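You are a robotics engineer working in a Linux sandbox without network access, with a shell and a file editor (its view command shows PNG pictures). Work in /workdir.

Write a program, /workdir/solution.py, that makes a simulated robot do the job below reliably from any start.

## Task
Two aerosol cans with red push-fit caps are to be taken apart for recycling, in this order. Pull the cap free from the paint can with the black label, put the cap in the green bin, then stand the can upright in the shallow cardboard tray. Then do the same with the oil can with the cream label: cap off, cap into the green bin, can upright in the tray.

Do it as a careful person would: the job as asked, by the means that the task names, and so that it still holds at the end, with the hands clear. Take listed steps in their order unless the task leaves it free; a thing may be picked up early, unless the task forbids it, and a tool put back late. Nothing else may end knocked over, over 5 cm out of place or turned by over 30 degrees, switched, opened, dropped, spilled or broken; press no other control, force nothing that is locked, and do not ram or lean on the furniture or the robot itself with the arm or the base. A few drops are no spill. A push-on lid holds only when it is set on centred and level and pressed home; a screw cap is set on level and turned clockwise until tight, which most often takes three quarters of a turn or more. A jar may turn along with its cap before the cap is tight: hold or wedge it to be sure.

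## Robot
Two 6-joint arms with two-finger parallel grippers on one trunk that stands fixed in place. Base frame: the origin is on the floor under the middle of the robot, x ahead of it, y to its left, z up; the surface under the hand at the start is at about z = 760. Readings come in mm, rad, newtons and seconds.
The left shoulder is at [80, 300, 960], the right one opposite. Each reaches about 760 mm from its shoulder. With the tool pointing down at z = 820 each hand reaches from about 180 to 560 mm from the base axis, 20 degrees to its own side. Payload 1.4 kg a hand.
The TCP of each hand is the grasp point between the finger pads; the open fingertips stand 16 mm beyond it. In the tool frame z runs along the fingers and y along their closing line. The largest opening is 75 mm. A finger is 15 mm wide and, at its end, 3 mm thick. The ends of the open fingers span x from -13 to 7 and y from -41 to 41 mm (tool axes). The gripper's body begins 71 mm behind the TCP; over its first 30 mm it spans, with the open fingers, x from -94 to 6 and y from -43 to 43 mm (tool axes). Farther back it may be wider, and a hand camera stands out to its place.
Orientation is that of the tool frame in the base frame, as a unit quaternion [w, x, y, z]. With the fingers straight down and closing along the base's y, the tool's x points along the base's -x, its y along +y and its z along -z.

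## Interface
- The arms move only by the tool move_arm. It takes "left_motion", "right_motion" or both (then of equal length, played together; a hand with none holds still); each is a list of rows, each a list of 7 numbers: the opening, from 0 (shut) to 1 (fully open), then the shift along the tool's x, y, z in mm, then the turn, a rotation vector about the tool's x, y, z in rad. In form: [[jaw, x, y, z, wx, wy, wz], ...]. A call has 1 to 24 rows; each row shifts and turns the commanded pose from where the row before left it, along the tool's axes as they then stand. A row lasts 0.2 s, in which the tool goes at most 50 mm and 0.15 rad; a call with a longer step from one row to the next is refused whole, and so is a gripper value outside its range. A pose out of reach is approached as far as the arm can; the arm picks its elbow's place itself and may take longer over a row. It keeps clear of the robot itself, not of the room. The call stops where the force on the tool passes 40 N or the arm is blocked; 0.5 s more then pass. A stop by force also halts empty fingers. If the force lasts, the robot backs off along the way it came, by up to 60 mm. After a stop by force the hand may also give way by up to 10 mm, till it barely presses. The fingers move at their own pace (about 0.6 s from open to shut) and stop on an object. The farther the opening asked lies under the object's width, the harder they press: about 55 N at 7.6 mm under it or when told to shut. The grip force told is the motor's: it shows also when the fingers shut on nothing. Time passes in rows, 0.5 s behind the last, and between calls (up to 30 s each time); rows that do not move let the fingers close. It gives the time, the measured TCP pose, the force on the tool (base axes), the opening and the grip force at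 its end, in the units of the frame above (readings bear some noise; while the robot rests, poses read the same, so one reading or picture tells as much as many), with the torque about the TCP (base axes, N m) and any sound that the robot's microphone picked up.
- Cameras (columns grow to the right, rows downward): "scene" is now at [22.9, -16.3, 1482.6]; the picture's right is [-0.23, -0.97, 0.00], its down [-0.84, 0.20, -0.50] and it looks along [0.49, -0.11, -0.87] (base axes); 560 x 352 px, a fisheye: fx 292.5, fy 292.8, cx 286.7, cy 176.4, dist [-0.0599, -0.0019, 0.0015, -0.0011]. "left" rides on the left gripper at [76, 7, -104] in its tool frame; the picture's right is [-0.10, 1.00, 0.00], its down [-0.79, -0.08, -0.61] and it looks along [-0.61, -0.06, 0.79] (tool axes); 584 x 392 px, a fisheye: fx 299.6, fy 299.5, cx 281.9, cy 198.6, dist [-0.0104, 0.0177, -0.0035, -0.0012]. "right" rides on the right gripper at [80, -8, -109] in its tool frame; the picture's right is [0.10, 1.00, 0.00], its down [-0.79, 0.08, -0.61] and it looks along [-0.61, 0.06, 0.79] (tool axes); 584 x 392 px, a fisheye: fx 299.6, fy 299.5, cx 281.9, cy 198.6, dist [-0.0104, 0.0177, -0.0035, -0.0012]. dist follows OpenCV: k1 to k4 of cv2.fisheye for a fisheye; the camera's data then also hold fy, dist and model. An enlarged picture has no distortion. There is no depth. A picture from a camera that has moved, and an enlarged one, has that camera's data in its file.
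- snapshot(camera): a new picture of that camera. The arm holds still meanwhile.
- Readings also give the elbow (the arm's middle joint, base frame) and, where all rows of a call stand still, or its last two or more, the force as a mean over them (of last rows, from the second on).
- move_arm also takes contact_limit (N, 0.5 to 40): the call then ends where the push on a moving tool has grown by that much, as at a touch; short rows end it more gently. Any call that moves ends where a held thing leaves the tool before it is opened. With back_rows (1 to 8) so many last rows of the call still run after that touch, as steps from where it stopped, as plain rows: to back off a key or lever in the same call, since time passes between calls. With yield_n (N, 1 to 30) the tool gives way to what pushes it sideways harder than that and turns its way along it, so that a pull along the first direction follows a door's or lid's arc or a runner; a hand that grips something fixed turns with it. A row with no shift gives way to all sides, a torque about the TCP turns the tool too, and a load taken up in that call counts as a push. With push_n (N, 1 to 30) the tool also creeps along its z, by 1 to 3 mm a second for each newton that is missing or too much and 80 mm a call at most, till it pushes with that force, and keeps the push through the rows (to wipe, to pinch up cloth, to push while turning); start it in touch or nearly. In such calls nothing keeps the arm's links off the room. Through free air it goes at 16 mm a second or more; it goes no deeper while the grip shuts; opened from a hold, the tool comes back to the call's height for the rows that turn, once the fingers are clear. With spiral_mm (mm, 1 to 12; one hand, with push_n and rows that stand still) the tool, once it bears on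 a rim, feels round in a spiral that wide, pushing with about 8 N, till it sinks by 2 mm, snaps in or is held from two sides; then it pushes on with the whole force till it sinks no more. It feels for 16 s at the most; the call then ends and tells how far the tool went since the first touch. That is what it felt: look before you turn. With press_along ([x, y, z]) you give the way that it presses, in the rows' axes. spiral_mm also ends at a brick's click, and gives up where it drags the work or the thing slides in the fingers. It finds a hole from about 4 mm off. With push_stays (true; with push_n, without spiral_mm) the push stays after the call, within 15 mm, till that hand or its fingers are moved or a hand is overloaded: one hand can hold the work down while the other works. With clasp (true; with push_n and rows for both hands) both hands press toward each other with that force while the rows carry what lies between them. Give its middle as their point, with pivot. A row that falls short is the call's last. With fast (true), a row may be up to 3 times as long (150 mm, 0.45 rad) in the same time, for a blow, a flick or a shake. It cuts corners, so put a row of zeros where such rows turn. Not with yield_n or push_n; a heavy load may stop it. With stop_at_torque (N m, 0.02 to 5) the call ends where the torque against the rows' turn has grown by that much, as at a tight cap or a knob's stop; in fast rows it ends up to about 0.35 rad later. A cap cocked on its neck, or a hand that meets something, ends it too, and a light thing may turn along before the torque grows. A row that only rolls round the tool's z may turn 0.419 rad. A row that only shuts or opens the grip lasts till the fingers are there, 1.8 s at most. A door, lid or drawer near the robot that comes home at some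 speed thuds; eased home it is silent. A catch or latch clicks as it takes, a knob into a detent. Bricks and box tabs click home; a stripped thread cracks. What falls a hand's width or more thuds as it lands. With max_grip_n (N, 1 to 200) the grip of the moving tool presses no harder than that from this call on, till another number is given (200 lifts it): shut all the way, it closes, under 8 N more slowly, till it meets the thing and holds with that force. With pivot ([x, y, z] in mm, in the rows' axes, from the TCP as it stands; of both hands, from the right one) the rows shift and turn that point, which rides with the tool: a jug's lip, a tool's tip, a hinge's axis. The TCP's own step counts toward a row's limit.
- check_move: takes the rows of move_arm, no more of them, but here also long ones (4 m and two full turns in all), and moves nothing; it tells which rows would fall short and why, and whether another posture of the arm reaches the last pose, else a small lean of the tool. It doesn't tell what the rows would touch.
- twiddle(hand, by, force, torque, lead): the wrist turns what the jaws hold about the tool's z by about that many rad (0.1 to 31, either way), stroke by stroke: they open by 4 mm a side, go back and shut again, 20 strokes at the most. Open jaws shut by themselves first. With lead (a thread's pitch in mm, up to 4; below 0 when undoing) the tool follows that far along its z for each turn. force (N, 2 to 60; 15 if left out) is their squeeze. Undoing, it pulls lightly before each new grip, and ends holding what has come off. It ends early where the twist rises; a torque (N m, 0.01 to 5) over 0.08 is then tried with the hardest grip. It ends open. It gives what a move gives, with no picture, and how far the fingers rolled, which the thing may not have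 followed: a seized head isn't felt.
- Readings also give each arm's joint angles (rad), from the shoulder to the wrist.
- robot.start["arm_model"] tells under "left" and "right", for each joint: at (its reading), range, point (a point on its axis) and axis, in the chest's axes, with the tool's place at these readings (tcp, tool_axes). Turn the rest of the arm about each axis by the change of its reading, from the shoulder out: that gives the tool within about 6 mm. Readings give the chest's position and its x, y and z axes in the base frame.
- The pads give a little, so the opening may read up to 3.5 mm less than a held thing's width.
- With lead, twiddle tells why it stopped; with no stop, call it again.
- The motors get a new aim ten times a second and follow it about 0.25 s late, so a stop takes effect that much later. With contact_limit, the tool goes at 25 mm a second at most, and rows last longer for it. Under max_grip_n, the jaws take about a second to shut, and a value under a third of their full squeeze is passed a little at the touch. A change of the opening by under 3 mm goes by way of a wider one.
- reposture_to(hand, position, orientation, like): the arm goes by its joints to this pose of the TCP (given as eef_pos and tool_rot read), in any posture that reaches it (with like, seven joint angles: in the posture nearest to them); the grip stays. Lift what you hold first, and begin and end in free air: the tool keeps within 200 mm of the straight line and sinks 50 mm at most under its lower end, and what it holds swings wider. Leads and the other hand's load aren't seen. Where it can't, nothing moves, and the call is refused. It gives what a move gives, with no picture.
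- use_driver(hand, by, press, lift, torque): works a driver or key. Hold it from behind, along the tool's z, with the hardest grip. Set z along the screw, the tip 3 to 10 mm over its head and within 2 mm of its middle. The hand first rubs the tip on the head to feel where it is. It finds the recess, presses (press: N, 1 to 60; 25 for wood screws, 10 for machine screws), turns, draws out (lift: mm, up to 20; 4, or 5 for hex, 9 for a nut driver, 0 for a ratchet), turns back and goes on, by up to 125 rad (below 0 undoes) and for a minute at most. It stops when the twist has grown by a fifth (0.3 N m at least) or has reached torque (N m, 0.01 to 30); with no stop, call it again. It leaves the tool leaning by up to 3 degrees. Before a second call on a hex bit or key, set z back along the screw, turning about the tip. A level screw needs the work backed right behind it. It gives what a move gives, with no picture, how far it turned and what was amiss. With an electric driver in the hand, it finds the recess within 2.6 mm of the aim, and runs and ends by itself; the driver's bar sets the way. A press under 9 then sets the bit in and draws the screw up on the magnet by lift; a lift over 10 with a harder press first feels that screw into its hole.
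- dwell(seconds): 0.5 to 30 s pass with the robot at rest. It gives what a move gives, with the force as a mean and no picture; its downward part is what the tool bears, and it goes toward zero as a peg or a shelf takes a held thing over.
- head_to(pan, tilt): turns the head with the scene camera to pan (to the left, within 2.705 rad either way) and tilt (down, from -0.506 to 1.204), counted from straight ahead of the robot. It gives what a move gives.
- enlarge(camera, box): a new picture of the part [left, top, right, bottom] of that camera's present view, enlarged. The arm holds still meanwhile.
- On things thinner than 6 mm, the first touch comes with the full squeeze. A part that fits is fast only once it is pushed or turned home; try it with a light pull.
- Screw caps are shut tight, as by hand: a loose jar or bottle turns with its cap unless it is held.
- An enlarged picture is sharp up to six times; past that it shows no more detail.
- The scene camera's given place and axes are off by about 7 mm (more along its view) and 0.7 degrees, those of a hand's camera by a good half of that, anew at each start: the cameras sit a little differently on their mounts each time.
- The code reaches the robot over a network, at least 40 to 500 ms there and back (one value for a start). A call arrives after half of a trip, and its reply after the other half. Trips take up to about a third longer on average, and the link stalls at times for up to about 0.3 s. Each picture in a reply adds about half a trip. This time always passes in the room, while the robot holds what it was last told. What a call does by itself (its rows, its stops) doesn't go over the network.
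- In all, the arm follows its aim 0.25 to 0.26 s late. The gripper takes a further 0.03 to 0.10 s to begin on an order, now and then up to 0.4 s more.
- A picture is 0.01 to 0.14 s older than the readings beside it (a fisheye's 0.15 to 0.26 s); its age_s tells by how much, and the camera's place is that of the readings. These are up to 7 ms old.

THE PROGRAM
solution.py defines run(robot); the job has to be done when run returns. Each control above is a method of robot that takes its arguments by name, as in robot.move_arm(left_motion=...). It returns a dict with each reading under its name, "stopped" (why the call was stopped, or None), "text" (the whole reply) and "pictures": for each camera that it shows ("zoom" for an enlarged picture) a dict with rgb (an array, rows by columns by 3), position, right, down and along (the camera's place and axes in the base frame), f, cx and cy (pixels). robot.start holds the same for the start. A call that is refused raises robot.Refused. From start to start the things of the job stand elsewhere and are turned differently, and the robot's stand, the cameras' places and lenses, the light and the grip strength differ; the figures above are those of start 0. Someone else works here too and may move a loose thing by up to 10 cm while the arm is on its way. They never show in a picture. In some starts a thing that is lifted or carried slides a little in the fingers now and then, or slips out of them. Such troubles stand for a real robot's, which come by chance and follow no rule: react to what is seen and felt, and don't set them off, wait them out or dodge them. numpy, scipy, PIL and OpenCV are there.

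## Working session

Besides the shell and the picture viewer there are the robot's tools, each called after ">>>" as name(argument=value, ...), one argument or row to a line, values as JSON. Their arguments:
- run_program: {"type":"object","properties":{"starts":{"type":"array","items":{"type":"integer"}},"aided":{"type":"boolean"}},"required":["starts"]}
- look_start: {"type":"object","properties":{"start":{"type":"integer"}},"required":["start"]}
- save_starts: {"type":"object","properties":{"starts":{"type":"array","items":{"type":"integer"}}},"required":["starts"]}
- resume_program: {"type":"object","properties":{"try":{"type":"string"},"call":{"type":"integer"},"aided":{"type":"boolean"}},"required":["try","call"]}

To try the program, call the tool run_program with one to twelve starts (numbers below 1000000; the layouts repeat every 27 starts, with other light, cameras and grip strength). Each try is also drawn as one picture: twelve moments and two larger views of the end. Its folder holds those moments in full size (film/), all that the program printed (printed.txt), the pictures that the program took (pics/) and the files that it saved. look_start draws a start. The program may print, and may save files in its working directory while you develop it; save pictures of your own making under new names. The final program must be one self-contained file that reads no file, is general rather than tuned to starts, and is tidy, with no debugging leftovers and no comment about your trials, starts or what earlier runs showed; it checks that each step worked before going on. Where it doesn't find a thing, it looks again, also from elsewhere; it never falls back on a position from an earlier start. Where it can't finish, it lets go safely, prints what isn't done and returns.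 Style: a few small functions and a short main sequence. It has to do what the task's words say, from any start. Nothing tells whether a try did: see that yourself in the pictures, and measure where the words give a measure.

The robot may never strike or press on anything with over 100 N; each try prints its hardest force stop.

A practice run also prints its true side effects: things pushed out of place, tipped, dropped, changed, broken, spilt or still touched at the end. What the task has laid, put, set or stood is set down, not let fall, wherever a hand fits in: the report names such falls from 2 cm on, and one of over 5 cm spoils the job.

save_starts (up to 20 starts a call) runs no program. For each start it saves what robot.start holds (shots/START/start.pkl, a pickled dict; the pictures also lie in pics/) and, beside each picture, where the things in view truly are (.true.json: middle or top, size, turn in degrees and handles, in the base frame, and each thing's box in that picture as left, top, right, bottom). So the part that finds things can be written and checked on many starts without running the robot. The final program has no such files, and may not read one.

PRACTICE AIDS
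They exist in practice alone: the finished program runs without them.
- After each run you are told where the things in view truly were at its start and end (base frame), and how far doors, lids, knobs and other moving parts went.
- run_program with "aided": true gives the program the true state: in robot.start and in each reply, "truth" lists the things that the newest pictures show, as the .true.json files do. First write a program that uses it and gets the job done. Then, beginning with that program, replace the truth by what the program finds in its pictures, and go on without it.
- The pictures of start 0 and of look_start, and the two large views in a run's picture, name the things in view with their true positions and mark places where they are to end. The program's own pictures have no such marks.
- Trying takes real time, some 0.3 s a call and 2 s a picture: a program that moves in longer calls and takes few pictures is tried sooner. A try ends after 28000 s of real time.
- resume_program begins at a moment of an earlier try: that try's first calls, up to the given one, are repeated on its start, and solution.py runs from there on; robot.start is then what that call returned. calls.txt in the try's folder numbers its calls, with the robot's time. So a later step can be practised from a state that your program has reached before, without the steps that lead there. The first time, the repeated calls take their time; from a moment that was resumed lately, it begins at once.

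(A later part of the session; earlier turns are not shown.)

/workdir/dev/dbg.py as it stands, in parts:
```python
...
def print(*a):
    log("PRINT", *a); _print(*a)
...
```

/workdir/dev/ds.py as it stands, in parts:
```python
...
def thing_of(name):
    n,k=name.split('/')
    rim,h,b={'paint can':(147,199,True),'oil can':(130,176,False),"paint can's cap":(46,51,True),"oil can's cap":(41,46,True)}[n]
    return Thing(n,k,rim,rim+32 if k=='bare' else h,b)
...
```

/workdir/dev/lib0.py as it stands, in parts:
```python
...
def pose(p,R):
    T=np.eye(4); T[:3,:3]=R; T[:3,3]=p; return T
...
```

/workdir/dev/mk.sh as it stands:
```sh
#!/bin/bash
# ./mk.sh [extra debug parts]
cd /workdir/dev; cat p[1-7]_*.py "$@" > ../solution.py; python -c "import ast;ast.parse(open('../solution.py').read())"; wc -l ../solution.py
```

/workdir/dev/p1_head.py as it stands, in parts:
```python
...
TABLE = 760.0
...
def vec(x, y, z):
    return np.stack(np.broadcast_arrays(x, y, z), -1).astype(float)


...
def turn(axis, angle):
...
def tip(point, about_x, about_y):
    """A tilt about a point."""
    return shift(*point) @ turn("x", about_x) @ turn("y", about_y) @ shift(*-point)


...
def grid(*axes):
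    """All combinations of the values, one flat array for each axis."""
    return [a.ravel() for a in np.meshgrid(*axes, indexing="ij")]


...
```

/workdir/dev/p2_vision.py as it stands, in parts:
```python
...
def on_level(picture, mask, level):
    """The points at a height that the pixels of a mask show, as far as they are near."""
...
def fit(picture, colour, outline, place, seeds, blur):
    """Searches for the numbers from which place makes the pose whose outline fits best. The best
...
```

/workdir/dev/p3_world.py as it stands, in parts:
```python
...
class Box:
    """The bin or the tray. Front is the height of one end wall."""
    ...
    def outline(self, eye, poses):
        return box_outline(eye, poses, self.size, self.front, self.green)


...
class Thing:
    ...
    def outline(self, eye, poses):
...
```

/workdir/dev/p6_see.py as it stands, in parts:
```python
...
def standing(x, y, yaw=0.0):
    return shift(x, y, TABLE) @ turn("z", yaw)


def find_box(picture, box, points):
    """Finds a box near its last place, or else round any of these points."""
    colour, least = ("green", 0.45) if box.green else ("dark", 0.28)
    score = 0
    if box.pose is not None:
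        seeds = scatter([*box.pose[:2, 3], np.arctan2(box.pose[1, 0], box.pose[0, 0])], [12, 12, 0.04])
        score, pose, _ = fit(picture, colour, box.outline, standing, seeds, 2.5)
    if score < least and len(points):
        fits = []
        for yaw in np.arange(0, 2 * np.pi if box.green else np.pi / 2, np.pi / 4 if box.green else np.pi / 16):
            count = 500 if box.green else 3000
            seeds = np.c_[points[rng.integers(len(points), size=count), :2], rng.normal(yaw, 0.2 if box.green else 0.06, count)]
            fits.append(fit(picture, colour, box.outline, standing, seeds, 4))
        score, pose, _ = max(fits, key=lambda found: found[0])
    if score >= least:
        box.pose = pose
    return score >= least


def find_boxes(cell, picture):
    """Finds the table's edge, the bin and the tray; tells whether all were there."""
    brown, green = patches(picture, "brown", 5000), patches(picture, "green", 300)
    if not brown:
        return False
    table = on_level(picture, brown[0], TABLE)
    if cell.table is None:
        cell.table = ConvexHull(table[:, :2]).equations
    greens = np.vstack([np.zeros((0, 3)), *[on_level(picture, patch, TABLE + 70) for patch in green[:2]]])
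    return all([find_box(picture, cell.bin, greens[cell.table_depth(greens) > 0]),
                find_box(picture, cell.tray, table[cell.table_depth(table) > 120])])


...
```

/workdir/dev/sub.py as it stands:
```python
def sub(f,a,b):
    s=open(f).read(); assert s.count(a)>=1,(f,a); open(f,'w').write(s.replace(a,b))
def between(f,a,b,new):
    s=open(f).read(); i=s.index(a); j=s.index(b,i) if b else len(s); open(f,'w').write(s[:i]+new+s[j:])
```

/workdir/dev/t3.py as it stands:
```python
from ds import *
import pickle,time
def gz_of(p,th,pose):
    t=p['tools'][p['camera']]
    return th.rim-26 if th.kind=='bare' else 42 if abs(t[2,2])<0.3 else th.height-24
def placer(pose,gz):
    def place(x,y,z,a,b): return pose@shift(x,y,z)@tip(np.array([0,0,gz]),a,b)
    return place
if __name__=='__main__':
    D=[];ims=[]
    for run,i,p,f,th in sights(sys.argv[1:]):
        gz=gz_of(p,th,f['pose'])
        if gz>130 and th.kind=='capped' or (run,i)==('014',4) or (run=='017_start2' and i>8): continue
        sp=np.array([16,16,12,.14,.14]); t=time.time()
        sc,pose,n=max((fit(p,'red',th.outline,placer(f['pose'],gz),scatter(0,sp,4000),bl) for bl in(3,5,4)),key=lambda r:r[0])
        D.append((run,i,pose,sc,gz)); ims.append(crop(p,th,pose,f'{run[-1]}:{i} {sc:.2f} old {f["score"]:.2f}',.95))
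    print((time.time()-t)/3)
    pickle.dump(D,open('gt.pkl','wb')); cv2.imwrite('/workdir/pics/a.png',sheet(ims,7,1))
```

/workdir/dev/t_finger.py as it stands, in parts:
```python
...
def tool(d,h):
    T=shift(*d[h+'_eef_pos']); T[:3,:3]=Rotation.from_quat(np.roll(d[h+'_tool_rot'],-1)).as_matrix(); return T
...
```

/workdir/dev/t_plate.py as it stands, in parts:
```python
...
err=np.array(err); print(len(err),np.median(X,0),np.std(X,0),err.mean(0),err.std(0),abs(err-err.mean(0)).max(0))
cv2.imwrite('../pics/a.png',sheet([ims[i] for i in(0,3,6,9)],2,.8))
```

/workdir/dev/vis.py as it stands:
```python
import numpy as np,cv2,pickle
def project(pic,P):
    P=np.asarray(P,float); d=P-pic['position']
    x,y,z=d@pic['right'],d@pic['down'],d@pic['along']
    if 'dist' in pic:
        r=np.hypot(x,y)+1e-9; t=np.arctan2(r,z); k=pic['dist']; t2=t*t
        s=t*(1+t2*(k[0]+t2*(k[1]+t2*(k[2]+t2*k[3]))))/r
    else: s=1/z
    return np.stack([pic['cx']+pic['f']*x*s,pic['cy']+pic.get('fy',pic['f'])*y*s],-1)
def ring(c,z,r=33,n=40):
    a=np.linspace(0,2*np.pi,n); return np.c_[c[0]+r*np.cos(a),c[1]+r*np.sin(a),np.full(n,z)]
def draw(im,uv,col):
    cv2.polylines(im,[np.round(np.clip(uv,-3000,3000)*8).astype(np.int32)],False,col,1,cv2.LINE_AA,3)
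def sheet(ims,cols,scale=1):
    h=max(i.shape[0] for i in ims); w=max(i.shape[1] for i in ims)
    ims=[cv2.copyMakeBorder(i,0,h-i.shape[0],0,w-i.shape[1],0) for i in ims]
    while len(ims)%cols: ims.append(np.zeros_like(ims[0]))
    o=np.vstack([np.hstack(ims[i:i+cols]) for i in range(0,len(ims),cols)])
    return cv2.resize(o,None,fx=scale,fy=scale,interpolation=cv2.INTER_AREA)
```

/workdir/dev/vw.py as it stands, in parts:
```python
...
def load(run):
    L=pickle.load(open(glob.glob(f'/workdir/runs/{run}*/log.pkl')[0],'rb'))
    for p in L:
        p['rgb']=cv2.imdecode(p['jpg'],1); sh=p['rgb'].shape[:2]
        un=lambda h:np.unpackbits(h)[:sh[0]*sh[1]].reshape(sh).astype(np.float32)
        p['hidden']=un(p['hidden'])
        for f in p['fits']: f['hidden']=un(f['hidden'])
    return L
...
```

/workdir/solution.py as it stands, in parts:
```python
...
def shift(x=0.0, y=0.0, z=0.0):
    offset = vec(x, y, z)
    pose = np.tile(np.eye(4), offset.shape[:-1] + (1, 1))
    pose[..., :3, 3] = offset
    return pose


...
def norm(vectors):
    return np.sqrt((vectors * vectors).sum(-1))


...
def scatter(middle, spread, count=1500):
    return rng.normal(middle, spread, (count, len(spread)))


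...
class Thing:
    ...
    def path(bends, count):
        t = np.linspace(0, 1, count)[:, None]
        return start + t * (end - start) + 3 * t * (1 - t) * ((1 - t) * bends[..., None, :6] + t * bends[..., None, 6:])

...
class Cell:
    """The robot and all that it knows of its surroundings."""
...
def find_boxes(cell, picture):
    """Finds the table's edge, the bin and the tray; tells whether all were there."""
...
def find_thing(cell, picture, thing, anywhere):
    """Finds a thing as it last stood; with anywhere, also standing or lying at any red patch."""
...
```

```bash
cd /workdir/dev && cat > c1.py <<'E'
import sys,json,time,pickle; sys.path.insert(0,'/workdir')
import solution as S
from solution import *
np.set_printoptions(precision=1,suppress=True,linewidth=200)
def start(s):
    d=pickle.load(open(f'../shots/{s}/start.pkl','rb'))
    for p in d['pictures'].values(): p['position']=np.array(p['position']); p['hidden']=np.zeros(p['rgb'].shape[:2],np.float32)
    th={}
    for c in('left','right','scene'): th.update({t['name']:t for t in json.load(open(f'../shots/{s}/pics/000_{c}.true.json'))['things']})
    return d,th
class R:
    def __init__(s,d): s.start=d
if __name__=='__main__':
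  F=[]; _f=S.fit
  def spy(*a): r=_f(*a); F.append(r); return r
  S.fit=spy
  for s in range(int(sys.argv[1]),27,2):
    d,th=start(s); c=Cell(R(d)); out=f'{s:2d}'; t0=time.time()
    for a in c.arms:
        r=[_f(d['pictures'][a.hand],'dark',finger_outline,lambda x,y,z:a.tool@shift(-x,-y,-z),scatter(0,[3.5,2.5,4],600),1.5) for _ in range(2)]
        out+=f" {r[0][0]:.2f}{r[0][2].round()}d{abs(r[0][2]-r[1][2]).max():.0f}"
    p=d['pictures']['scene']; F.clear(); t0=time.time(); find_boxes(c,p); t1=time.time()
    for box,n,fs,m in((c.bin,'parts bin',F[:8],360),(c.tray,'small cardboard tray',F[8:],90)):
        fs=sorted(fs,key=lambda r:-r[0]); t=th.get(n); b=fs[0]
        sec=[f[0] for f in fs if norm(f[2][:2]-b[2][:2])>25 or abs((np.degrees(f[2][2]-b[2][2])+m/2)%m-m/2)>15]
        out+=f" | {b[0]:.2f}/{max(sec+[0]):.2f}"
        if t: out+=f" {(b[2][:2]-t['centre'][:2]).round()} {(np.degrees(b[2][2])-t['yaw']+m/2)%m-m/2:.0f}"
    for (can,_),n in zip(c.jobs,('spray can','penetrating oil can')):
        F.clear(); ok=find_thing(c,p,can,True); fs=sorted(F,key=lambda r:-r[0]); g=[f[0] for f in fs if norm(f[2][:2]-th[n]['centre'][:2])<40]; b=[f[0] for f in fs if norm(f[2][:2]-th[n]['centre'][:2])>=40]
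        out+=f" | {max(g+[0]):.2f}/{max(b+[0]):.2f}"
    print(out,f'{t1-t0:.0f}s {time.time()-t1:.0f}s',flush=True)
E
export OMP_NUM_THREADS=1 OPENBLAS_NUM_THREADS=1; python c1.py 0 > o0.txt & python c1.py 1 > o1.txt; wait; sort -n o0.txt o1.txt | sed 's/  */ /g'
```

```text
 0 0.78[ 10. 3. -14.]d0 0.10[3. 4. 4.]d0 | 0.95/0.69 [20. -0.] -90 | 0.50/0.25 [19. -1.] 1 | 0.80/0.23 | 0.28/0.00 5s 1s
 1 0.80[ 1. -2. 0.]d0 0.53[0. 2. 2.]d0 | 0.78/0.58 [17. 12.] -90 | 0.43/0.24 [18. 16.] 1 | 0.64/0.52 | 0.73/0.00 5s 1s
 2 0.67[-4. 2. 1.]d0 0.61[-6. 2. 2.]d0 | 0.88/0.71 [ 5. -5.] -90 | 0.55/0.24 [ 6. -9.] -1 | 0.79/0.52 | 0.78/0.00 6s 3s
 3 0.80[-3. 0. 3.]d0 0.76[2. 1. 4.]d0 | 1.00/0.85 | 0.56/0.27 [15. 3.] -0 | 0.77/0.48 | 0.70/0.00 7s 3s
 4 0.61[ 8. -0. -6.]d0 0.83[-4. 2. 9.]d0 | 0.73/0.62 [21. -2.] -89 | 0.51/0.19 [28. 2.] -1 | 0.78/0.00 | 0.00/0.00 7s 0s
 5 0.79[-2. -2. 2.]d0 0.71[ 1. -1. -4.]d0 | 1.01/0.81 | 0.33/0.26 [-43. 18.] -1 | 0.75/0.41 | 0.59/0.00 7s 2s
 6 0.80[-1. -0. 3.]d0 0.64[ 6. -2. -7.]d0 | 1.00/0.74 [ 1. -2.] -88 | 0.44/0.23 [ 2. -3.] 1 | 0.68/0.48 | 0.71/0.00 6s 3s
 7 0.43[ 5. -2. -7.]d0 0.59[ 2. 0. -5.]d0 | 0.72/0.54 [-0. -8.] -90 | 0.17/0.16 [ 74. -131.] -5 | 0.77/0.00 | 0.00/0.00 6s 1s
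 8 0.83[1. 1. 0.]d0 0.65[-6. 0. 3.]d0 | 0.79/0.56 [ 5. -8.] -90 | 0.53/0.18 [ 6. -13.] -1 | 0.75/0.43 | 0.62/0.00 7s 1s
 9 0.70[-2. -3. 1.]d0 0.69[ 2. -1. -3.]d0 | 1.00/0.72 [11. -5.] -91 | 0.30/0.29 [-40. -9.] -1 | 0.81/0.48 | 0.60/0.00 7s 1s
10 0.77[-2. -1. -0.]d0 0.74[-1. -3. 3.]d0 | 0.82/0.53 [-10. 3.] -90 | 0.48/0.16 [-14. 3.] -0 | 0.76/0.48 | 0.57/0.00 6s 1s
11 0.54[-6. 0. 3.]d0 0.71[ 4. -4. -1.]d0 | 0.85/0.74 [ -2. -13.] -90 | 0.58/0.19 [-2. -9.] 0 | 0.73/0.00 | 0.00/0.00 5s 0s
12 0.62[-1. -3. -3.]d0 0.72[-3. -1. 2.]d0 | 0.88/0.62 [5. 5.] -90 | 0.47/0.17 [8. 3.] 1 | 0.79/0.44 | 0.58/0.00 4s 1s
13 0.77[-3. -1. 4.]d0 0.69[ 2. -4. -4.]d0 | 0.99/0.69 [ 8. -1.] -89 | 0.60/0.19 [5. 6.] 1 | 0.83/0.39 | 0.58/0.00 4s 1s
14 0.74[-5. -3. 1.]d0 0.69[ 2. 0. -7.]d0 | 0.79/0.61 [-4. -3.] -89 | 0.49/0.21 [4. 0.] 1 | 0.63/0.39 | 0.59/0.00 4s 1s
15 0.58[ 7. -3. -5.]d0 0.68[-3. -1. 0.]d0 | 0.96/0.75 [11. 3.] -89 | 0.54/0.21 [5. 7.] -0 | 0.81/0.38 | 0.53/0.00 4s 1s
16 0.87[-5. -2. 3.]d0 0.80[ 0. 0. -2.]d0 | 0.76/0.56 [9. 6.] -90 | 0.56/0.22 [12. 9.] 2 | 0.66/0.44 | 0.68/0.00 4s 1s
17 0.78[ 3. 2. -3.]d0 0.76[-0. 4. 3.]d0 | 0.97/0.76 [16. 0.] -90 | 0.37/0.20 [-36. -18.] -1 | 0.67/0.42 | 0.58/0.00 4s 1s
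18 0.66[ 2. 1. -5.]d0 0.59[ 2. 1. -4.]d0 | 0.85/0.74 [11. 5.] -90 | 0.46/0.26 [20. 5.] 0 | 0.79/0.45 | 0.65/0.00 4s 1s
19 0.71[-0. 1. -0.]d0 0.80[ 2. -1. 0.]d0 | 0.88/0.81 [2. 7.] -91 | 0.21/0.21 [-339. 326.] 16 | 0.75/0.37 | 0.57/0.00 4s 1s
20 0.64[-4. 1. 6.]d0 0.74[-2. -2. 2.]d0 | 0.83/0.70 [13. 0.] -91 | 0.52/0.17 [12. -4.] -1 | 0.69/0.17 | 0.19/0.00 4s 1s
21 0.58[-2. -1. -3.]d0 0.84[ 3. -4. -1.]d0 | 0.66/0.66 [-21. 15.] 89 | 0.27/0.16 [ -56. -360.] 2 | 0.58/0.15 | 0.00/0.18 4s 1s
22 0.77[3. 3. 1.]d0 0.72[-1. 3. 6.]d0 | 0.89/0.88 [8. 5.] 91 | 0.33/0.25 [-61. 27.] 1 | 0.78/0.51 | 0.73/0.00 4s 1s
23 0.70[ 2. -3. 6.]d0 0.74[ 1. 0. -5.]d0 | 0.87/0.63 [6. 1.] -90 | 0.65/0.19 [ 5. -6.] -1 | 0.75/0.45 | 0.64/0.00 4s 1s
24 0.78[ 5. -1. -7.]d0 0.53[ 0. -2. -4.]d0 | 0.71/0.51 [ 2. -7.] -90 | 0.51/0.32 [ 2. -3.] 1 | 0.55/0.43 | 0.64/0.00 3s 1s
25 0.73[ 1. -0. -1.]d0 0.70[ 0. -2. -0.]d0 | 0.80/0.65 [ 8. -7.] -89 | 0.53/0.22 [ 7. -8.] -1 | 0.72/0.28 | 0.44/0.00 3s 1s
26 0.76[-4. -3. -0.]d0 0.78[ 0. 4. -1.]d0 | 0.83/0.60 [ 5. -9.] -89 | 0.59/0.27 [ 4. -7.] 0 | 0.82/0.50 | 0.69/0.00 4s 1s
```

```bash
cd /workdir/dev && cat > c2.py <<'E'
from c1 import *
from vis import sheet
ims=[]
def dots(im,p,outline,pose,col,S=1):
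    o=outline(p['position'],pose[None])
    for uv in project(p,o[0])[0][abs(o[2][0]).sum(-1)>0]: cv2.circle(im,tuple(np.round(((np.clip(uv,-99,999)+.5)*S-.5)*4).astype(int)),4,col,-1,cv2.LINE_AA,2)
for s in map(int,sys.argv[1:]):
    d,th=start(s); c=Cell(R(d)); p=d['pictures']['scene']; find_boxes(c,p); im=cv2.resize(p['rgb'][:,:,::-1],None,fx=1.2,fy=1.2)
    for b in(c.bin,c.tray):
        if b.pose is not None: dots(im,p,b.outline,b.pose,(0,255,255),1.2)
    t=th['small cardboard tray']; dots(im,p,c.tray.outline,standing(*t['centre'][:2],np.radians(t['yaw'])),(255,0,255),1.2)
    cv2.putText(im,str(s),(5,20),0,.7,(0,0,255)); ims.append(im)
cv2.imwrite('../pics/a.png',sheet(ims,3))
E
python c2.py 5 9 17 22 21 19
```

```text
(no output)
```

View /workdir/pics/a.png

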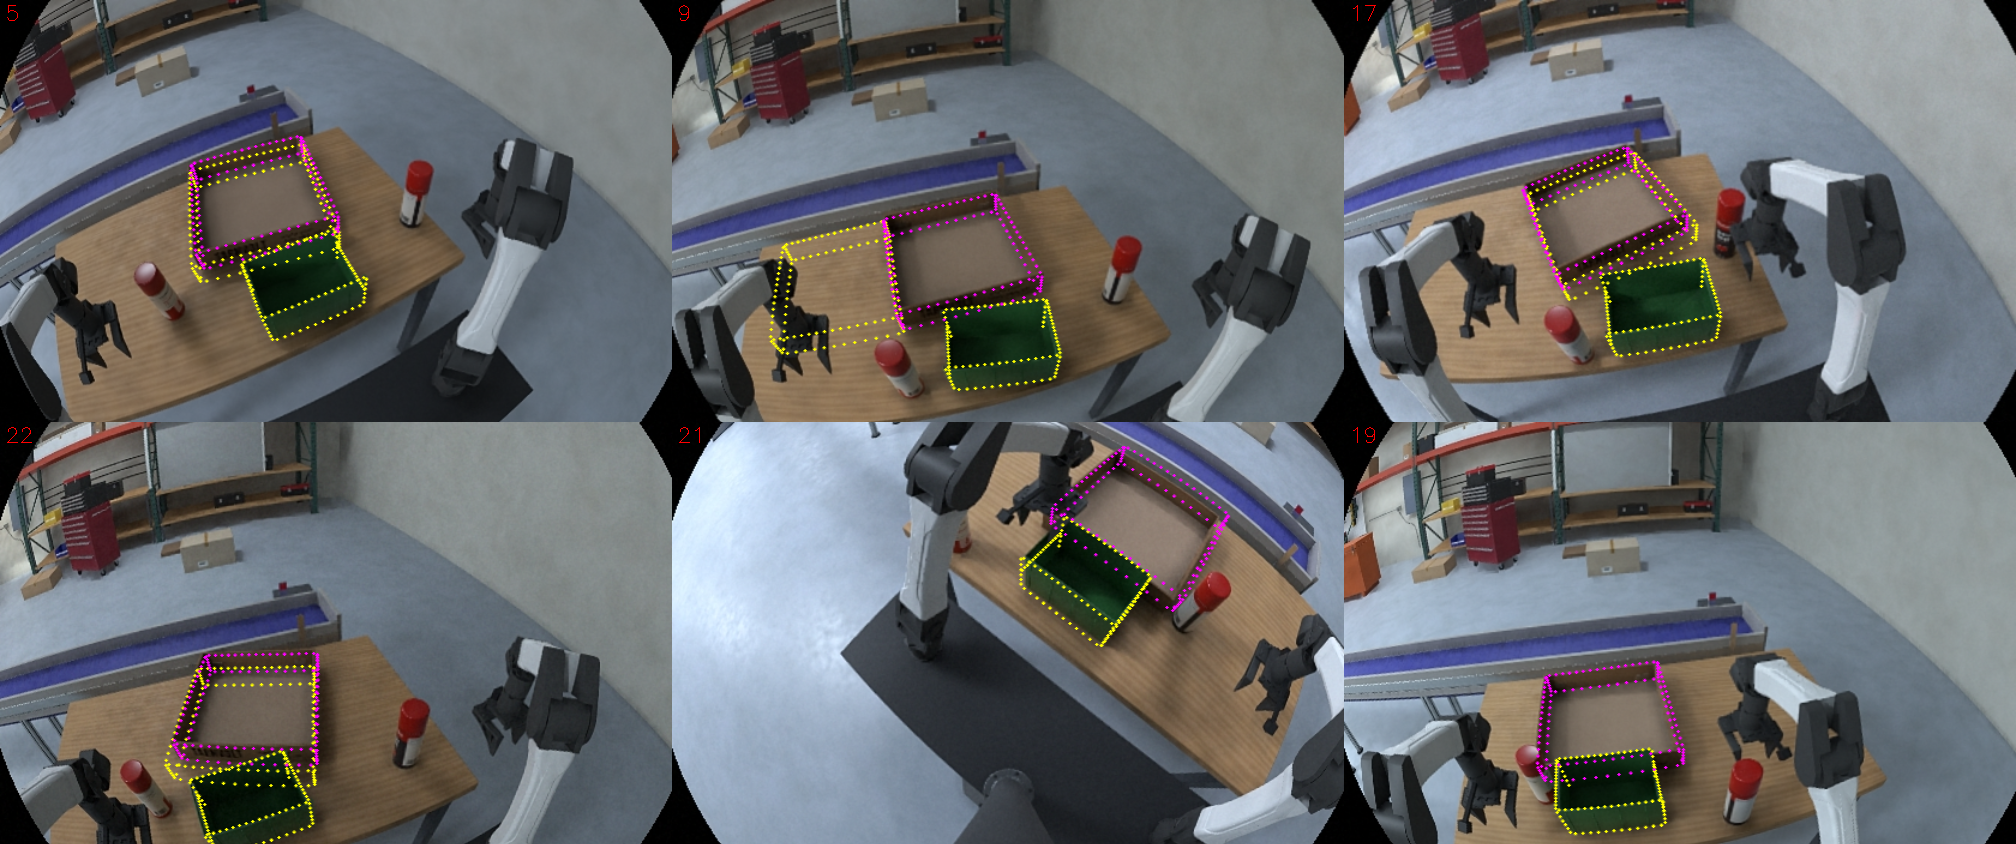

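```bash
cd /workdir/dev && cat > ed.py <<'E'
from sub import *
sub('p6_see.py','''    table = on_level(picture, brown[0], TABLE)
    if cell.table is None:
        cell.table = ConvexHull(table[:, :2]).equations
''','''    if cell.table is None:
        cell.table = ConvexHull(on_level(picture, brown[0], TABLE)[:, :2]).equations
    table = vec(*grid(np.arange(0, 1200, 6), np.arange(-900, 900, 6)), TABLE)
''')
sub('p6_see.py','("green", 0.45) if box.green else ("dark", 0.28)','("green", 0.55) if box.green else ("dark", 0.35)')
E
python ed.py; ./mk.sh; export OMP_NUM_THREADS=1 OPENBLAS_NUM_THREADS=1; python c1.py 0 > o0.txt & python c1.py 1 > o1.txt; wait; sort -n o0.txt o1.txt | sed 's/  */ /g' | cut -d'|' -f2,3 | paste - - ; python - <<'E'
import json
print([[round(t['yaw']) for t in json.load(open(f'/workdir/shots/{s}/pics/000_scene.true.json'))['things'] if t['name']=='parts bin'] for s in range(27)])
E
```

```text
1246 ../solution.py
 0.95/0.69 [20. -0.] -90 | 0.50/0.18 [19. -1.] 1 	 0.78/0.58 [17. 12.] -90 | 0.43/0.22 [18. 16.] 1 
 0.88/0.71 [ 5. -5.] -90 | 0.55/0.24 [ 6. -9.] -1 	 1.00/0.85 | 0.56/0.17 [15. 3.] -0 
 0.73/0.62 [21. -2.] -89 | 0.51/0.19 [28. 2.] -1 	 1.01/0.81 | 0.54/0.23 [2. 9.] 1 
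 1.00/0.74 [ 1. -2.] -88 | 0.44/0.23 [ 1. -3.] 1 	 0.72/0.54 [-0. -8.] -90 | 0.18/0.17 [-126. -199.] 14 
 0.79/0.56 [ 5. -8.] -90 | 0.53/0.18 [ 6. -13.] -1 	 1.00/0.72 [11. -5.] -91 | 0.52/0.21 [10. -5.] -0 
 0.82/0.53 [-10. 3.] -90 | 0.48/0.17 [-14. 3.] -0 	 0.85/0.74 [ -2. -13.] -90 | 0.58/0.21 [-2. -9.] 0 
 0.88/0.62 [5. 5.] -90 | 0.47/0.18 [8. 3.] 0 	 0.99/0.69 [ 8. -1.] -89 | 0.60/0.19 [5. 6.] 1 
 0.79/0.61 [-4. -3.] -89 | 0.49/0.19 [4. 0.] 1 	 0.96/0.75 [11. 3.] -89 | 0.54/0.17 [5. 7.] 0 
 0.76/0.56 [9. 6.] -90 | 0.56/0.22 [12. 9.] 2 	 0.97/0.76 [16. 0.] -90 | 0.64/0.20 [16. -1.] -1 
 0.85/0.74 [11. 5.] -90 | 0.46/0.26 [20. 5.] 0 	 0.88/0.81 [2. 7.] -91 | 0.42/0.25 [-3. 7.] -0 
 0.83/0.70 [13. 0.] -91 | 0.52/0.21 [12. -4.] -1 	 0.66/0.66 [-21. 15.] 89 | 0.31/0.29 [-32. 6.] 3 
 0.89/0.88 [8. 5.] 91 | 0.56/0.22 [13. 6.] 1 	 0.87/0.63 [6. 1.] -90 | 0.65/0.20 [ 5. -6.] -1 
 0.71/0.51 [ 2. -7.] -90 | 0.51/0.32 [ 2. -3.] 1 	 0.80/0.65 [ 8. -7.] -89 | 0.53/0.22 [ 7. -8.] -1 
 0.83/0.60 [ 5. -9.] -89 | 0.59/0.27 [ 5. -8.] 0 	
[[174], [122], [0], [], [180], [], [167], [45], [18], [171], [178], [9], [-19], [169], [123], [0], [125], [178], [0], [0], [0], [0], [6], [14], [16], [0], [13]]
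```

```bash
cd /workdir/dev && cat > c3.py <<'E'
from ds import *
from t3 import placer
bin=Box("green bin", (235, 150, 125), front=65, floor=4, green=True); tray=Box("tray", (385, 385, 72), front=72, floor=7, green=False)
for run in sys.argv[1:]:
    out=run
    for i,p in enumerate(load(run)):
        best={}
        for f in p['fits']:
            if f['score']>best.get(f['name'],{'score':-9})['score']: best[f['name']]=f
        for n,f in best.items():
            p['hidden']=f['hidden']
            if n=='fingers': continue
            if p['camera']=='scene':
                if 'can' in n: sc=fit(p,'red',thing_of(n).outline,standing,scatter(f['pose'][:2,3],[10,10],600),2.5)[0]
                else:
                    b=bin if 'bin' in n else tray; sc=fit(p,'green' if b.green else 'dark',b.outline,standing,scatter([*f['pose'][:2,3],np.arctan2(*f['pose'][1::-1,0])],[12,12,.04]),2.5)[0]
            elif 'bin' in n:
                t=p['tools'][p['camera']]
                sc=fit(p,'green',bin.outline,lambda x,y,z,w,a,b:tip(t[:3,3],a,b)@shift(x,y,z)@f['start']@turn('z',w),scatter(0,[12,12,6,.04,.03,.03],4000),6)[0]
            else:
                th=thing_of(n)
                if f['pose'][2,3]>790: continue
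                sc=fit(p,'red',th.outline,placer(f['start'],th.height-24),scatter(0,[14,14,10,.055,.055],3000),4.3)[0]
            out+=f" {i}{p['camera'][0]}:{n[:3]}{n.split('/')[1][:2]} {f['score']:.2f}>{sc:.2f}"
    print(out)
E
python c3.py 014_start0 017_start0 > o0.txt & python c3.py 017_start1 017_start2 > o1.txt; wait; cat o0.txt o1.txt
```

```text
014_start0 0s:gre 1.07>0.94 0s:tra 0.40>0.52 0s:paica 1.20>0.84 0s:oilca 1.11>0.71 1r:paica 1.30>0.92 2r:paica 1.15>0.82 5s:gre 1.07>0.93 5s:tra 0.43>0.55 5s:oilca 1.14>0.72 8r:gre 0.96>1.11 14s:tra 0.39>0.50 15s:gre 1.08>0.94 15s:tra 0.41>0.53 15s:oilca 1.12>0.73 16s:tra 0.41>0.52 17s:gre 1.08>0.94 17s:tra 0.43>0.55 17s:oilca 1.14>0.73 18s:tra 0.44>0.56 19s:gre 1.10>0.95 19s:tra 0.39>0.51 19s:oilca 1.13>0.72 20s:tra 0.39>0.50 21s:gre 1.09>0.94 21s:tra 0.41>0.53 21s:oilca 1.13>0.72 22s:tra 0.41>0.53 23s:gre 1.09>0.94 23s:tra 0.43>0.55 23s:oilca 1.12>0.72 24s:tra 0.43>0.55 25s:gre 1.09>0.95 25s:tra 0.39>0.49 25s:paiba 0.33>0.29 25s:oilca 1.13>0.72 26l:oilca 1.31>0.83 27l:oilca 1.22>0.82 30l:gre 0.81>0.77 34s:tra 0.30>0.39
017_start0 0s:gre 1.07>0.93 0s:tra 0.40>0.52 0s:paica 1.19>0.83 0s:oilca 1.13>0.72 1r:paica 1.29>0.93 2r:paica 1.15>0.81 3r:paica 1.32>0.92 4r:paica 1.17>0.84 7r:gre 0.94>0.98 8s:gre 0.67>0.68 8s:tra 0.37>0.48 8s:oilca 0.66>0.54 9r:gre 0.82>0.86 14s:tra 0.42>0.55 15s:gre 1.07>0.92 15s:tra 0.43>0.56 15s:oilca 1.13>0.72 16s:tra 0.43>0.56 17s:gre 1.08>0.93 17s:tra 0.43>0.55 17s:oilca 1.13>0.72 18s:tra 0.43>0.56 19s:gre 1.09>0.95 19s:tra 0.40>0.51 19s:oilca 1.13>0.72 20s:tra 0.43>0.56 21s:gre 1.09>0.94 21s:tra 0.40>0.51 21s:oilca 1.13>0.73 22s:tra 0.43>0.55 23s:gre 1.10>0.94 23s:tra 0.41>0.53 23s:oilca 1.12>0.72 24s:tra 0.42>0.55 25s:gre 1.09>0.94 25s:tra 0.40>0.50 25s:oilca 1.12>0.72 26s:tra 0.43>0.54
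017_start1 0s:gre 0.93>0.78 0s:tra 0.48>0.60 0s:paica 1.12>0.70 0s:oilca 1.04>0.74 1r:paica 1.53>1.08 2r:paica 1.37>0.99 6r:gre 0.95>0.94 9s:gre 0.90>0.77 9s:tra 0.48>0.61 9s:oilca 0.66>0.11 10s:oilca 0.76>0.41 14s:tra 0.51>0.62 15s:gre 0.91>0.77 15s:tra 0.47>0.59 15s:paiba 0.48>0.49 15s:oilca 1.02>0.72 16l:oilca 1.32>0.87 17l:oilca 1.10>0.72 18l:oilca 1.12>0.72 21s:gre 0.91>0.76 21s:tra 0.47>0.59 21s:paiba 0.49>0.49 24s:gre 1.20>1.00 24s:tra 0.40>0.50 24s:paiba 0.49>0.49 25l:gre 0.64>0.64 26s:gre 0.69>0.65 26s:tra 0.41>0.54 26s:paiba 0.40>0.48 26s:oilca 2.69>1.28 27s:gre 0.81>0.68 27s:tra 0.44>0.55 27s:paiba 0.34>0.03 27s:oilca 2.50>1.28 28s:paiba 0.36>0.04 29s:paiba 0.39>0.26 30s:paiba 0.38>0.04 31s:paiba 0.39>0.25 32s:gre 0.82>0.69 32s:tra 0.44>0.55 32s:paiba 0.40>0.24 32s:oilca 2.54>1.29 33s:paiba 0.38>0.08 34s:paiba 0.39>0.24 35s:paiba 0.36>0.06 36s:paiba 0.39>0.25
017_start2 0s:gre 1.05>0.91 0s:tra 0.42>0.54 0s:paica 1.15>0.82 0s:oilca 1.10>0.77 1r:paica 1.39>0.96 2r:paica 1.21>0.84 5s:gre 1.06>0.92 5s:tra 0.42>0.53 5s:oilca 1.09>0.75 8s:gre 1.05>0.94 8s:tra 0.42>0.53 8s:oilca 1.10>0.76 11s:gre 1.07>0.92 11s:tra 0.42>0.54 11s:oilca 1.10>0.76 14s:gre 1.06>0.92 14s:tra 0.42>0.53 14s:oilca 1.10>0.77 17s:gre 1.06>0.92 17s:tra 0.42>0.53 17s:oilca 1.10>0.76 20s:gre 1.06>0.93 20s:tra 0.42>0.53 20s:oilca 1.09>0.75 23s:gre 1.06>0.92 23s:tra 0.42>0.53 23s:oilca 1.09>0.76
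```

```bash
cd /workdir/dev && python vw.py 017_start1:15,20,21,22,23,24,25,26,27; grep -v "   mv\|scene" ../runs/017_start1/out.txt | sed -n '28,80p' | cut -c1-170
```

```text
 225.8   fit 12 right paint can/bare 0.31 [-2.4 -3.4  6.7  0.8 -3.7]
 229.8   fit 13 right paint can/bare 0.43 [-3.5 -0.9  2.8  0.1 -1.7]
 270.7 stand right [ 653. -478.  888.]p35
 270.7 set_down right [ 653. -478.  888.]p35
 297.0 withdraw left
 298.5 withdraw right
 300.1 survey
 308.5 grasp left oil can [657. 199. 912.]p40 [  0.   0. 152.]p40
 318.0   fit 16 left oil can/capped 1.32 [ 14.2 -10.2  -9.7  -3.9  -0.5]
 321.7   fit 17 left oil can/capped 1.10 [-2.4  5.3  3.8  0.4  0.5]
 325.4   fit 18 left oil can/capped 1.12 [-0.8  0.8  0.7 -0.2 -0.3]
 341.7 grasp right oil can [415. 108. 963.]p-1 [ 0.  0. 42.]p-0
 351.2   fit 19 right oil can/capped 0.54 [23.5  6.3 18.3  5.4 -7.3]
 354.9   fit 20 right oil can/capped 0.37 [ 5.5 -0.3 -6.9 -0.  -0.3]
 354.9 PRINT the oil can is not where it was
 357.2 withdraw left
 359.6 withdraw right
 362.1 survey
 379.6 grasp right oil can [390. 109. 982.]p-1 [ 0.  0. 42.]p-0
 389.0   fit 22 right oil can/capped 0.52 [12.3  4.6  8.7  4.6 -5.9]
 392.5   fit 23 right oil can/capped 0.52 [-2.4 -2.8 -1.1 -0.3  2.3]
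 400.3 pull_cap oil can oil can's cap
 422.0    TEXT ['heard: pop']
 422.0 PRINT the oil can's cap does not come off
 423.8 survey
 426.2 pull_cap oil can oil can's cap
 448.1 put_in_bin left [380. -77. 799.]p70
 463.6   fit 25 left green bin/ 0.64 [-1.5  4.  -2.4  2.3 -1.4  2.4]
 467.6 set_down left [378. -74. 797.]p70
 505.6    TEXT ['stopped in row 1 (left hand): the force on the tool passed its limit at 40 N (the readings are from after the stop); the commanded pose is now the measur
 505.6 PRINT the left arm stopped: stopped in row 1 (left hand): the force on the tool passed its limit at 40 N (the readings are from after the stop); the commanded pose
 507.3 withdraw left
 510.7 withdraw right
 512.3 survey
 524.8 PRINT no free hand can grip the oil can's cap
 528.2 withdraw left
 529.8 withdraw right
 532.5 survey
 565.5 PRINT can't find the paint can
 568.3 withdraw left
 569.8 withdraw right
 571.6 survey
 604.5 PRINT can't find the paint can
 604.5 PRINT Not done
 604.5 cpu 56.076008766
```

View /workdir/pics/a.png

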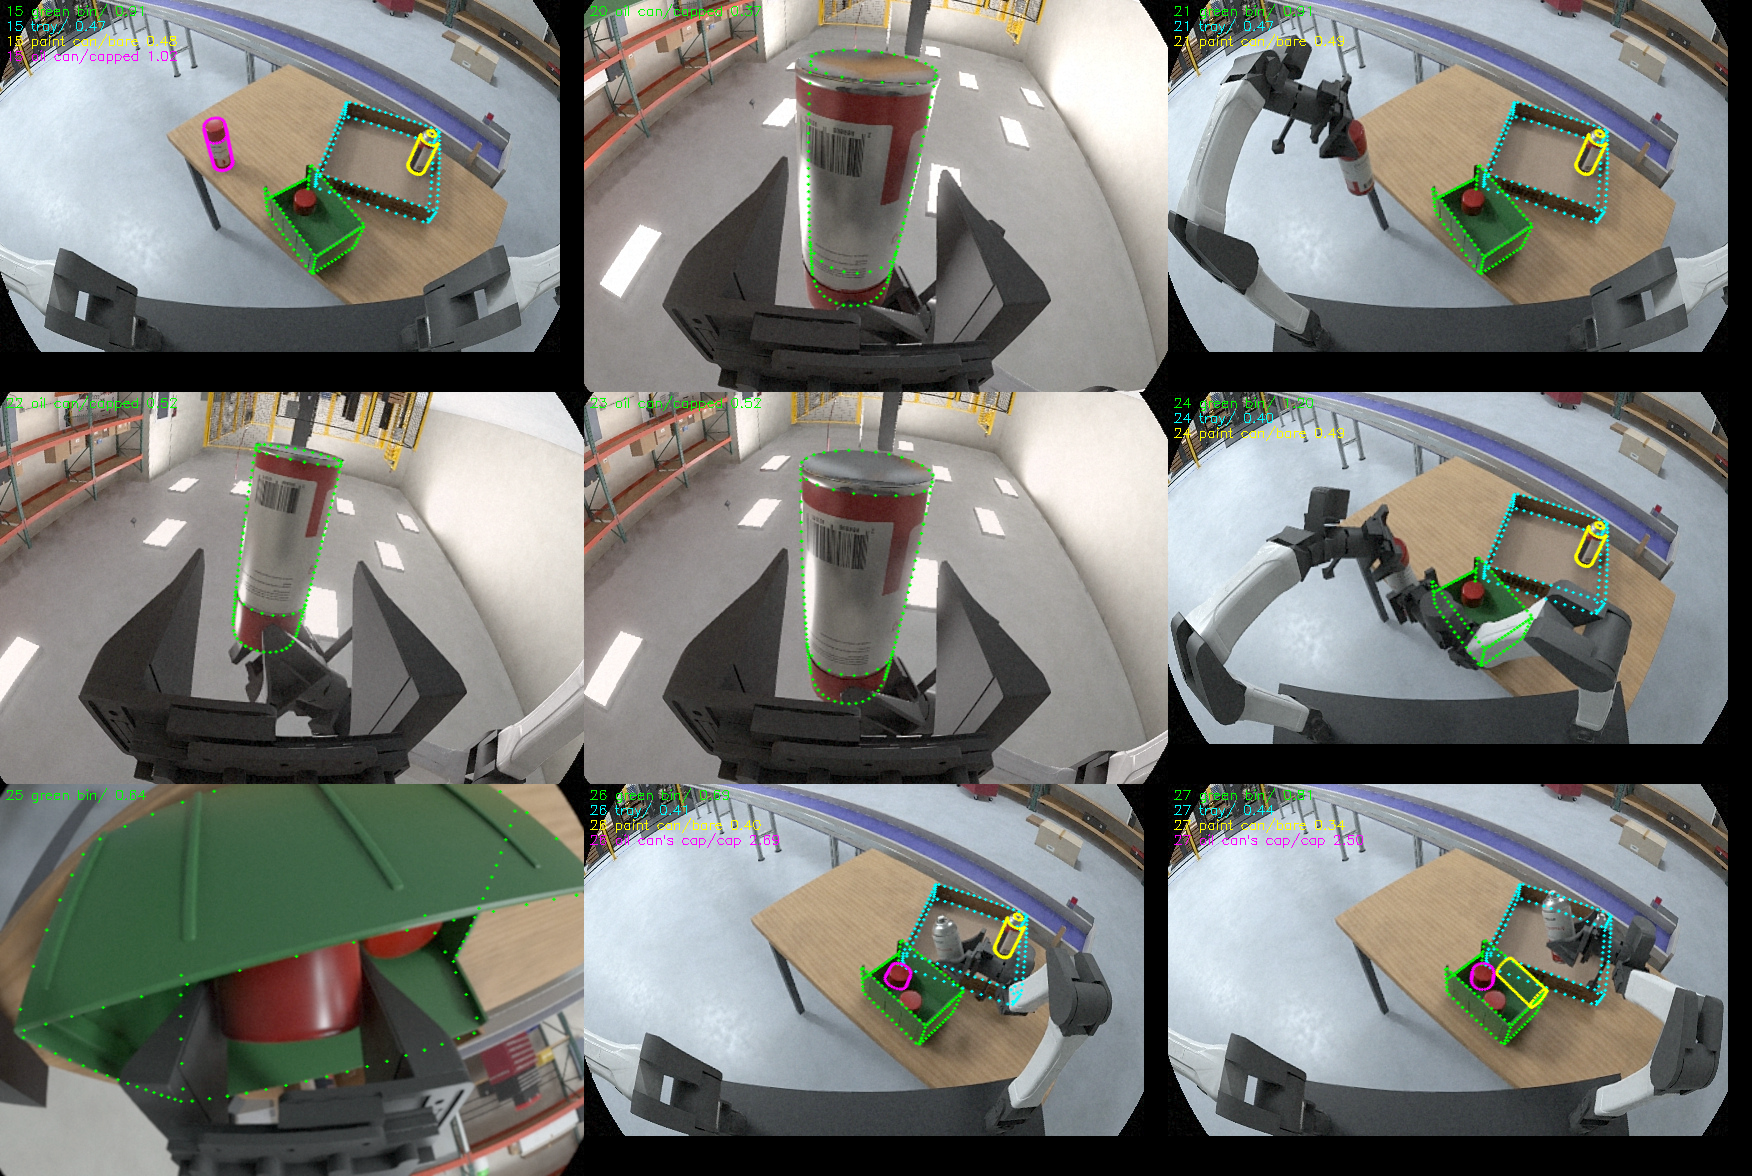

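```bash
cd /workdir/dev && awk '$1>447 && $1<508' ../runs/017_start1/out.txt | cut -c1-150; echo; awk '$1>225 && $1<298' ../runs/017_start1/out.txt | cut -c1-150
```

```text
 448.1    mv l 7 [ 435.6  131.4 1114.2] off [  2.7  -8.3 100.1] [ 0.6  1.  -0.8] F [-4. -0. -3.] op 64.0
 448.1 put_in_bin left [380. -77. 799.]p70
 453.6    mv r 15 [ 328.8  -87.9 1062.1] off [ 3.3  3.2 29.9] [ 3.2 -5.2  0.2] F [-3.  0. -5.] op 64.3
 457.3    mv r 15 [ 476.7 -216.6  953.3] off [ 5.8 -1.9 14.5] [-1.  -4.6  0.3] F [-2.  1. -1.] op 64.3
 463.6    mv l 23 [385.2 -71.2 851.4] off [-5.4 -5.4 93.1] [ 1.3  1.1 -0.6] F [-0.  0.  1.] op 64.0
 463.6   fit 25 left green bin/ 0.64 [-1.5  4.  -2.4  2.3 -1.4  2.4]
 467.6    mv l 13 [377.  -72.1 936.5] off [-4.3 -7.  98.6] [ 1.   0.9 -0.2] F [-2.  4. -1.] op 64.0
 467.6 set_down left [378. -74. 797.]p70
 469.8    mv l 7 [378.7 -75.3 912.3] off [-4.8 -5.4 92.8] [ 1.2  0.9 -0.2] F [ 3. -1.  1.] op 64.0
 472.0    mv l 7 [379.  -75.1 884.9] off [-5.7 -4.  90.2] [ 1.4  1.2 -0.4] F [ 1. -1.  1.] op 64.0
 474.1    mv l 7 [377.9 -73.6 854.8] off [-5.4 -4.1 90.3] [ 1.2  1.  -0.6] F [0. 0. 2.] op 64.0
 476.3    mv l 7 [379.6 -75.4 825.3] off [-6.8 -2.4 89.8] [ 1.3  1.1 -0.8] F [-1. -0.  2.] op 64.0
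 478.1    mv l 5 [377.9 -73.5 812. ] off [-6.6 -2.6 89.9] [ 1.3  1.2 -0.9] F [ 0. -0.  1.] op 64.0
 479.6    mv l 4 [378.3 -73.6 805.5] off [-6.7 -2.7 89.4] [ 1.4  1.1 -0.7] F [-0.  0.  2.] op 64.0
 481.1    mv l 4 [378.  -73.6 798.6] off [-6.6 -2.8 89.3] [ 1.4  1.2 -0.6] F [-0.  0.  1.] op 64.0
 482.7    mv l 4 [378.4 -73.7 793. ] off [-6.8 -2.8 87.9] [ 1.4  1.3 -0.4] F [1. 0. 2.] op 64.0
 484.3    mv l 4 [378.6 -73.8 792.5] off [-7.3 -2.7 81.4] [ 1.3  1.5 -0.5] F [-4.  4.  4.] op 64.0
 485.9    mv l 4 [379.4 -74.1 792.1] off [-8.5 -2.3 74.8] [ 1.5  1.7 -0.6] F [-3.  3.  7.] op 64.0
 487.4    mv l 4 [380.3 -75.7 791.6] off [-10.7  -0.3  68.3] [ 1.8  2.2 -0.7] F [-3.  5.  9.] op 64.0
 489.0    mv l 4 [380.7 -76.8 791. ] off [-13.2   2.8  61.9] [ 2.4  2.8 -0.7] F [-4.  4. 10.] op 64.0
 490.5    mv l 4 [382.  -77.1 790.1] off [-17.1   6.2  55.8] [ 3.2  3.6 -0.8] F [-2.  3. 13.] op 64.0
 492.1    mv l 4 [382.7 -77.6 790. ] off [-21.6  10.1  48.9] [ 3.9  4.5 -0.8] F [-4.  4. 15.] op 64.0
 493.6    mv l 4 [382.8 -78.7 789.5] off [-26.3  15.1  42.4] [ 4.9  5.5 -0.7] F [-4.  4. 17.] op 64.0
 495.2    mv l 4 [383.3 -79.3 788.9] off [-31.4  20.7  36. ] [ 6.   6.8 -0.7] F [-3.  3. 18.] op 64.0
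 497.0    mv l 5 [384.8 -79.4 788.3] off [-38.   26.4  29.6] [ 7.1  8.2 -0.7] F [-4.  4. 21.] op 64.0
 498.8    mv l 5 [385.1 -80.1 787.6] off [-45.   32.8  23.3] [ 8.3  9.7 -0.8] F [-2.  3. 22.] op 64.0
 500.5    mv l 5 [384.9 -81.1 787.4] off [-51.7  40.2  16.5] [ 9.5 11.1 -0.7] F [-4.  4. 24.] op 64.0
 502.2    mv l 5 [385.5 -79.9 785.9] off [-59.1  46.4  11. ] [10.9 12.8 -0.8] F [-3.  5. 26.] op 64.0
 504.6    mv l 8 [ 433.9 -131.2  779.9] off [-48.4  51.3   3. ] [12.1 10.5 -0.7] F [-7.  8. 22.] op 64.0
 505.6    mv l 1 [ 436.8 -136.3  783.3] off [-51.3  56.4  -0.4] [13.2 11.4 -0.6] F [-0.  0. -0.] op 74.9
 505.6    TEXT ['stopped in row 1 (left hand): the force on the tool passed its limit at 40 N (the readings are from after the stop); the commanded po
 505.6 PRINT the left arm stopped: stopped in row 1 (left hand): the force on the tool passed its limit at 40 N (the readings are from after the stop)
 507.3 withdraw left

 225.8    mv r 4 [ 501.3  -41.1 1081.7] off [-1.2  1.2 -6.8] [0.3 0.7 0.3] F [-1.  0.  1.] op 74.9
 225.8   fit 12 right paint can/bare 0.31 [-2.4 -3.4  6.7  0.8 -3.7]
 228.3    mv r 6 [ 505.4  -47.  1076. ] off [-3.3 -1.   2.7] [ 0.5 -0.3 -0. ] F [4. 1. 1.] op 74.9
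 229.8    mv r 4 [ 503.7  -48.9 1084.3] off [-3.6 -1.3  3.9] [ 0.4 -0.5 -0. ] F [5. 2. 1.] op 74.9
 229.8   fit 13 right paint can/bare 0.43 [-3.5 -0.9  2.8  0.1 -1.7]
 232.1    mv r 5 [ 508.9  -36.9 1089.7] off [-0.9  0.9 -8.4] [-0.3  0.7 -0.4] F [ 1. -0.  1.] op 74.9
 233.9    mv r 5 [ 511.1  -36.2 1076.6] off [-0.4  2.5 -7.7] [-0.3  0.7 -0. ] F [ 1. -0.  2.] op 74.9
 235.8    mv r 6 [ 521.5  -15.7 1062.5] off [-0.9  1.5 -1.2] [-0.1 -0.1  0.1] F [-0.  0.  0.] op 74.9
 237.4    mv r 4 [ 521.5  -16.4 1064. ] off [-1.5  1.3  3.7] [ 0.4 -0.6  0.1] F [-3. -1. -3.] op 74.9
 238.9    mv r 4 [ 522.3  -16.4 1066.4] off [-2.8  1.   6.2] [ 0.6 -1.   0.4] F [-0. -0. -2.] op 74.9
 240.5    mv r 4 [ 522.9  -15.7 1068. ] off [-4.7  0.1  7.2] [ 0.4 -0.9  0.3] F [ 4.  2. -0.] op 74.9
 241.7    mv r 1 [ 521.9  -15.  1069.1] off [-3.7 -0.6  6.1] [ 0.2 -1.   0.1] F [3. 0. 1.] op 64.6
 243.4    mv r 5 [ 523.3  -15.7 1072. ] off [ 5.4  3.3 29.7] [ 2.1 -5.2 -0. ] F [-5. -2. -6.] op 64.6
 245.3    mv l 5 [520.7   5.6 982.1] off [-1.5 -0.3 -0.3] [ 0.   0.3 -0.2] F [-1. -0.  0.] op 64.6
 246.4    mv l 1 [520.9   5.5 981.6] off [-1.7 -0.2  0.2] [-0.2  0.3 -0.4] F [ 2.  0. -1.] op 74.9
 249.0    mv l 9 [494.4 104.5 977.2] off [-1.8  2.4  5.5] [-0.2 -0.8 -0.2] F [ 4. -0. -2.] op 74.9
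 254.3    mv l 19 [ 347.5  417.8 1055.9] off [-0.4  1.5  3. ] [-0.  -0.3  0.6] F [ 1. -1. -2.] op 74.9
 258.9    mv l 19 [  68.6  594.  1085.1] off [-2.5  0.9  1.1] [-0.2  0.1  0.5] F [ 0. -2. -3.] op 74.9
 264.0    mv r 15 [ 614.3 -241.9 1047.4] off [11.2  1.3 31.5] [ 0.4 -5.9  0.3] F [-6.  1. -6.] op 64.6
 267.7    mv r 15 [ 649.5 -475.1  992.8] off [16.  -6.7 35.7] [-1.9 -6.6 -0.2] F [-7.  2. -6.] op 64.6
 270.7   fit 14 scene tray/ 0.51 [ 661.2 -352.5   68. ]
 270.7 stand right [ 653. -478.  888.]p35
 270.7 set_down right [ 653. -478.  888.]p35
 273.4    mv r 7 [ 656.1 -479.1  970.5] off [12.8 -5.5 28. ] [-1.9 -5.7 -0.1] F [-0.  1. -2.] op 64.6
 275.5    mv r 7 [ 652.5 -478.3  941.4] off [13.3 -5.3 27.1] [-1.9 -5.6 -0.1] F [-0.  0. -1.] op 64.6
 277.7    mv r 7 [ 652.  -477.6  911.5] off [14.4 -5.7 27. ] [-1.9 -5.5 -0.2] F [-1.  0. -2.] op 64.6
 279.2    mv r 4 [ 653.5 -478.1  902.6] off [14.  -5.6 27.4] [-1.9 -5.4 -0.2] F [ 0.  0. -2.] op 64.6
 280.8    mv r 4 [ 652.8 -478.   896.9] off [14.2 -5.6 26.1] [-1.8 -5.4 -0. ] F [-2.  0. -2.] op 64.6
 282.3    mv r 4 [ 652.3 -478.8  889.5] off [15.  -4.9 26.5] [-1.8 -5.6  0.1] F [-1. -1. -1.] op 64.6
 283.8    mv r 4 [ 654.2 -478.4  889.5] off [13.8 -4.5 19.5] [-1.5 -4.9  0.2] F [ 1. -1. -1.] op 64.6
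 285.4    mv r 4 [ 655.1 -479.6  889.1] off [11.8 -2.9 12.9] [-1.1 -3.5  0.4] F [-2.  2.  1.] op 64.6
 286.9    mv r 4 [ 655.6 -479.6  888.7] off [ 9.2 -1.3  6.3] [-0.6 -2.3  0.3] F [-4.  1. -0.] op 64.6
 288.4    mv r 4 [ 657.6 -479.6  888. ] off [4.7 0.2 0. ] [-0.4 -1.3  0.3] F [-4.  1.  1.] op 64.6
 290.0    mv r 4 [ 658.7 -479.2  887.9] off [-1.   1.4 -6.9] [-0.   0.2  0.2] F [ 2. -1.  2.] op 64.6
 291.5    mv r 4 [ 658.6 -479.7  888.1] off [ 0.1  0.5 -3.2] [ 0.  -0.   0.2] F [-3. -1.  0.] op 64.6
 292.6    mv r 1 [ 658.2 -480.6  888.2] off [ 0.5  1.4 -3.3] [ 0.1 -0.   0.5] F [-2.  0. -0.] op 74.9
 295.2    mv r 9 [ 576.  -457.7  942.7] off [-1.8  1.8  3.4] [-0.2 -0.2  0. ] F [ 4. -2. -0.] op 74.9
 297.0 withdraw left
```

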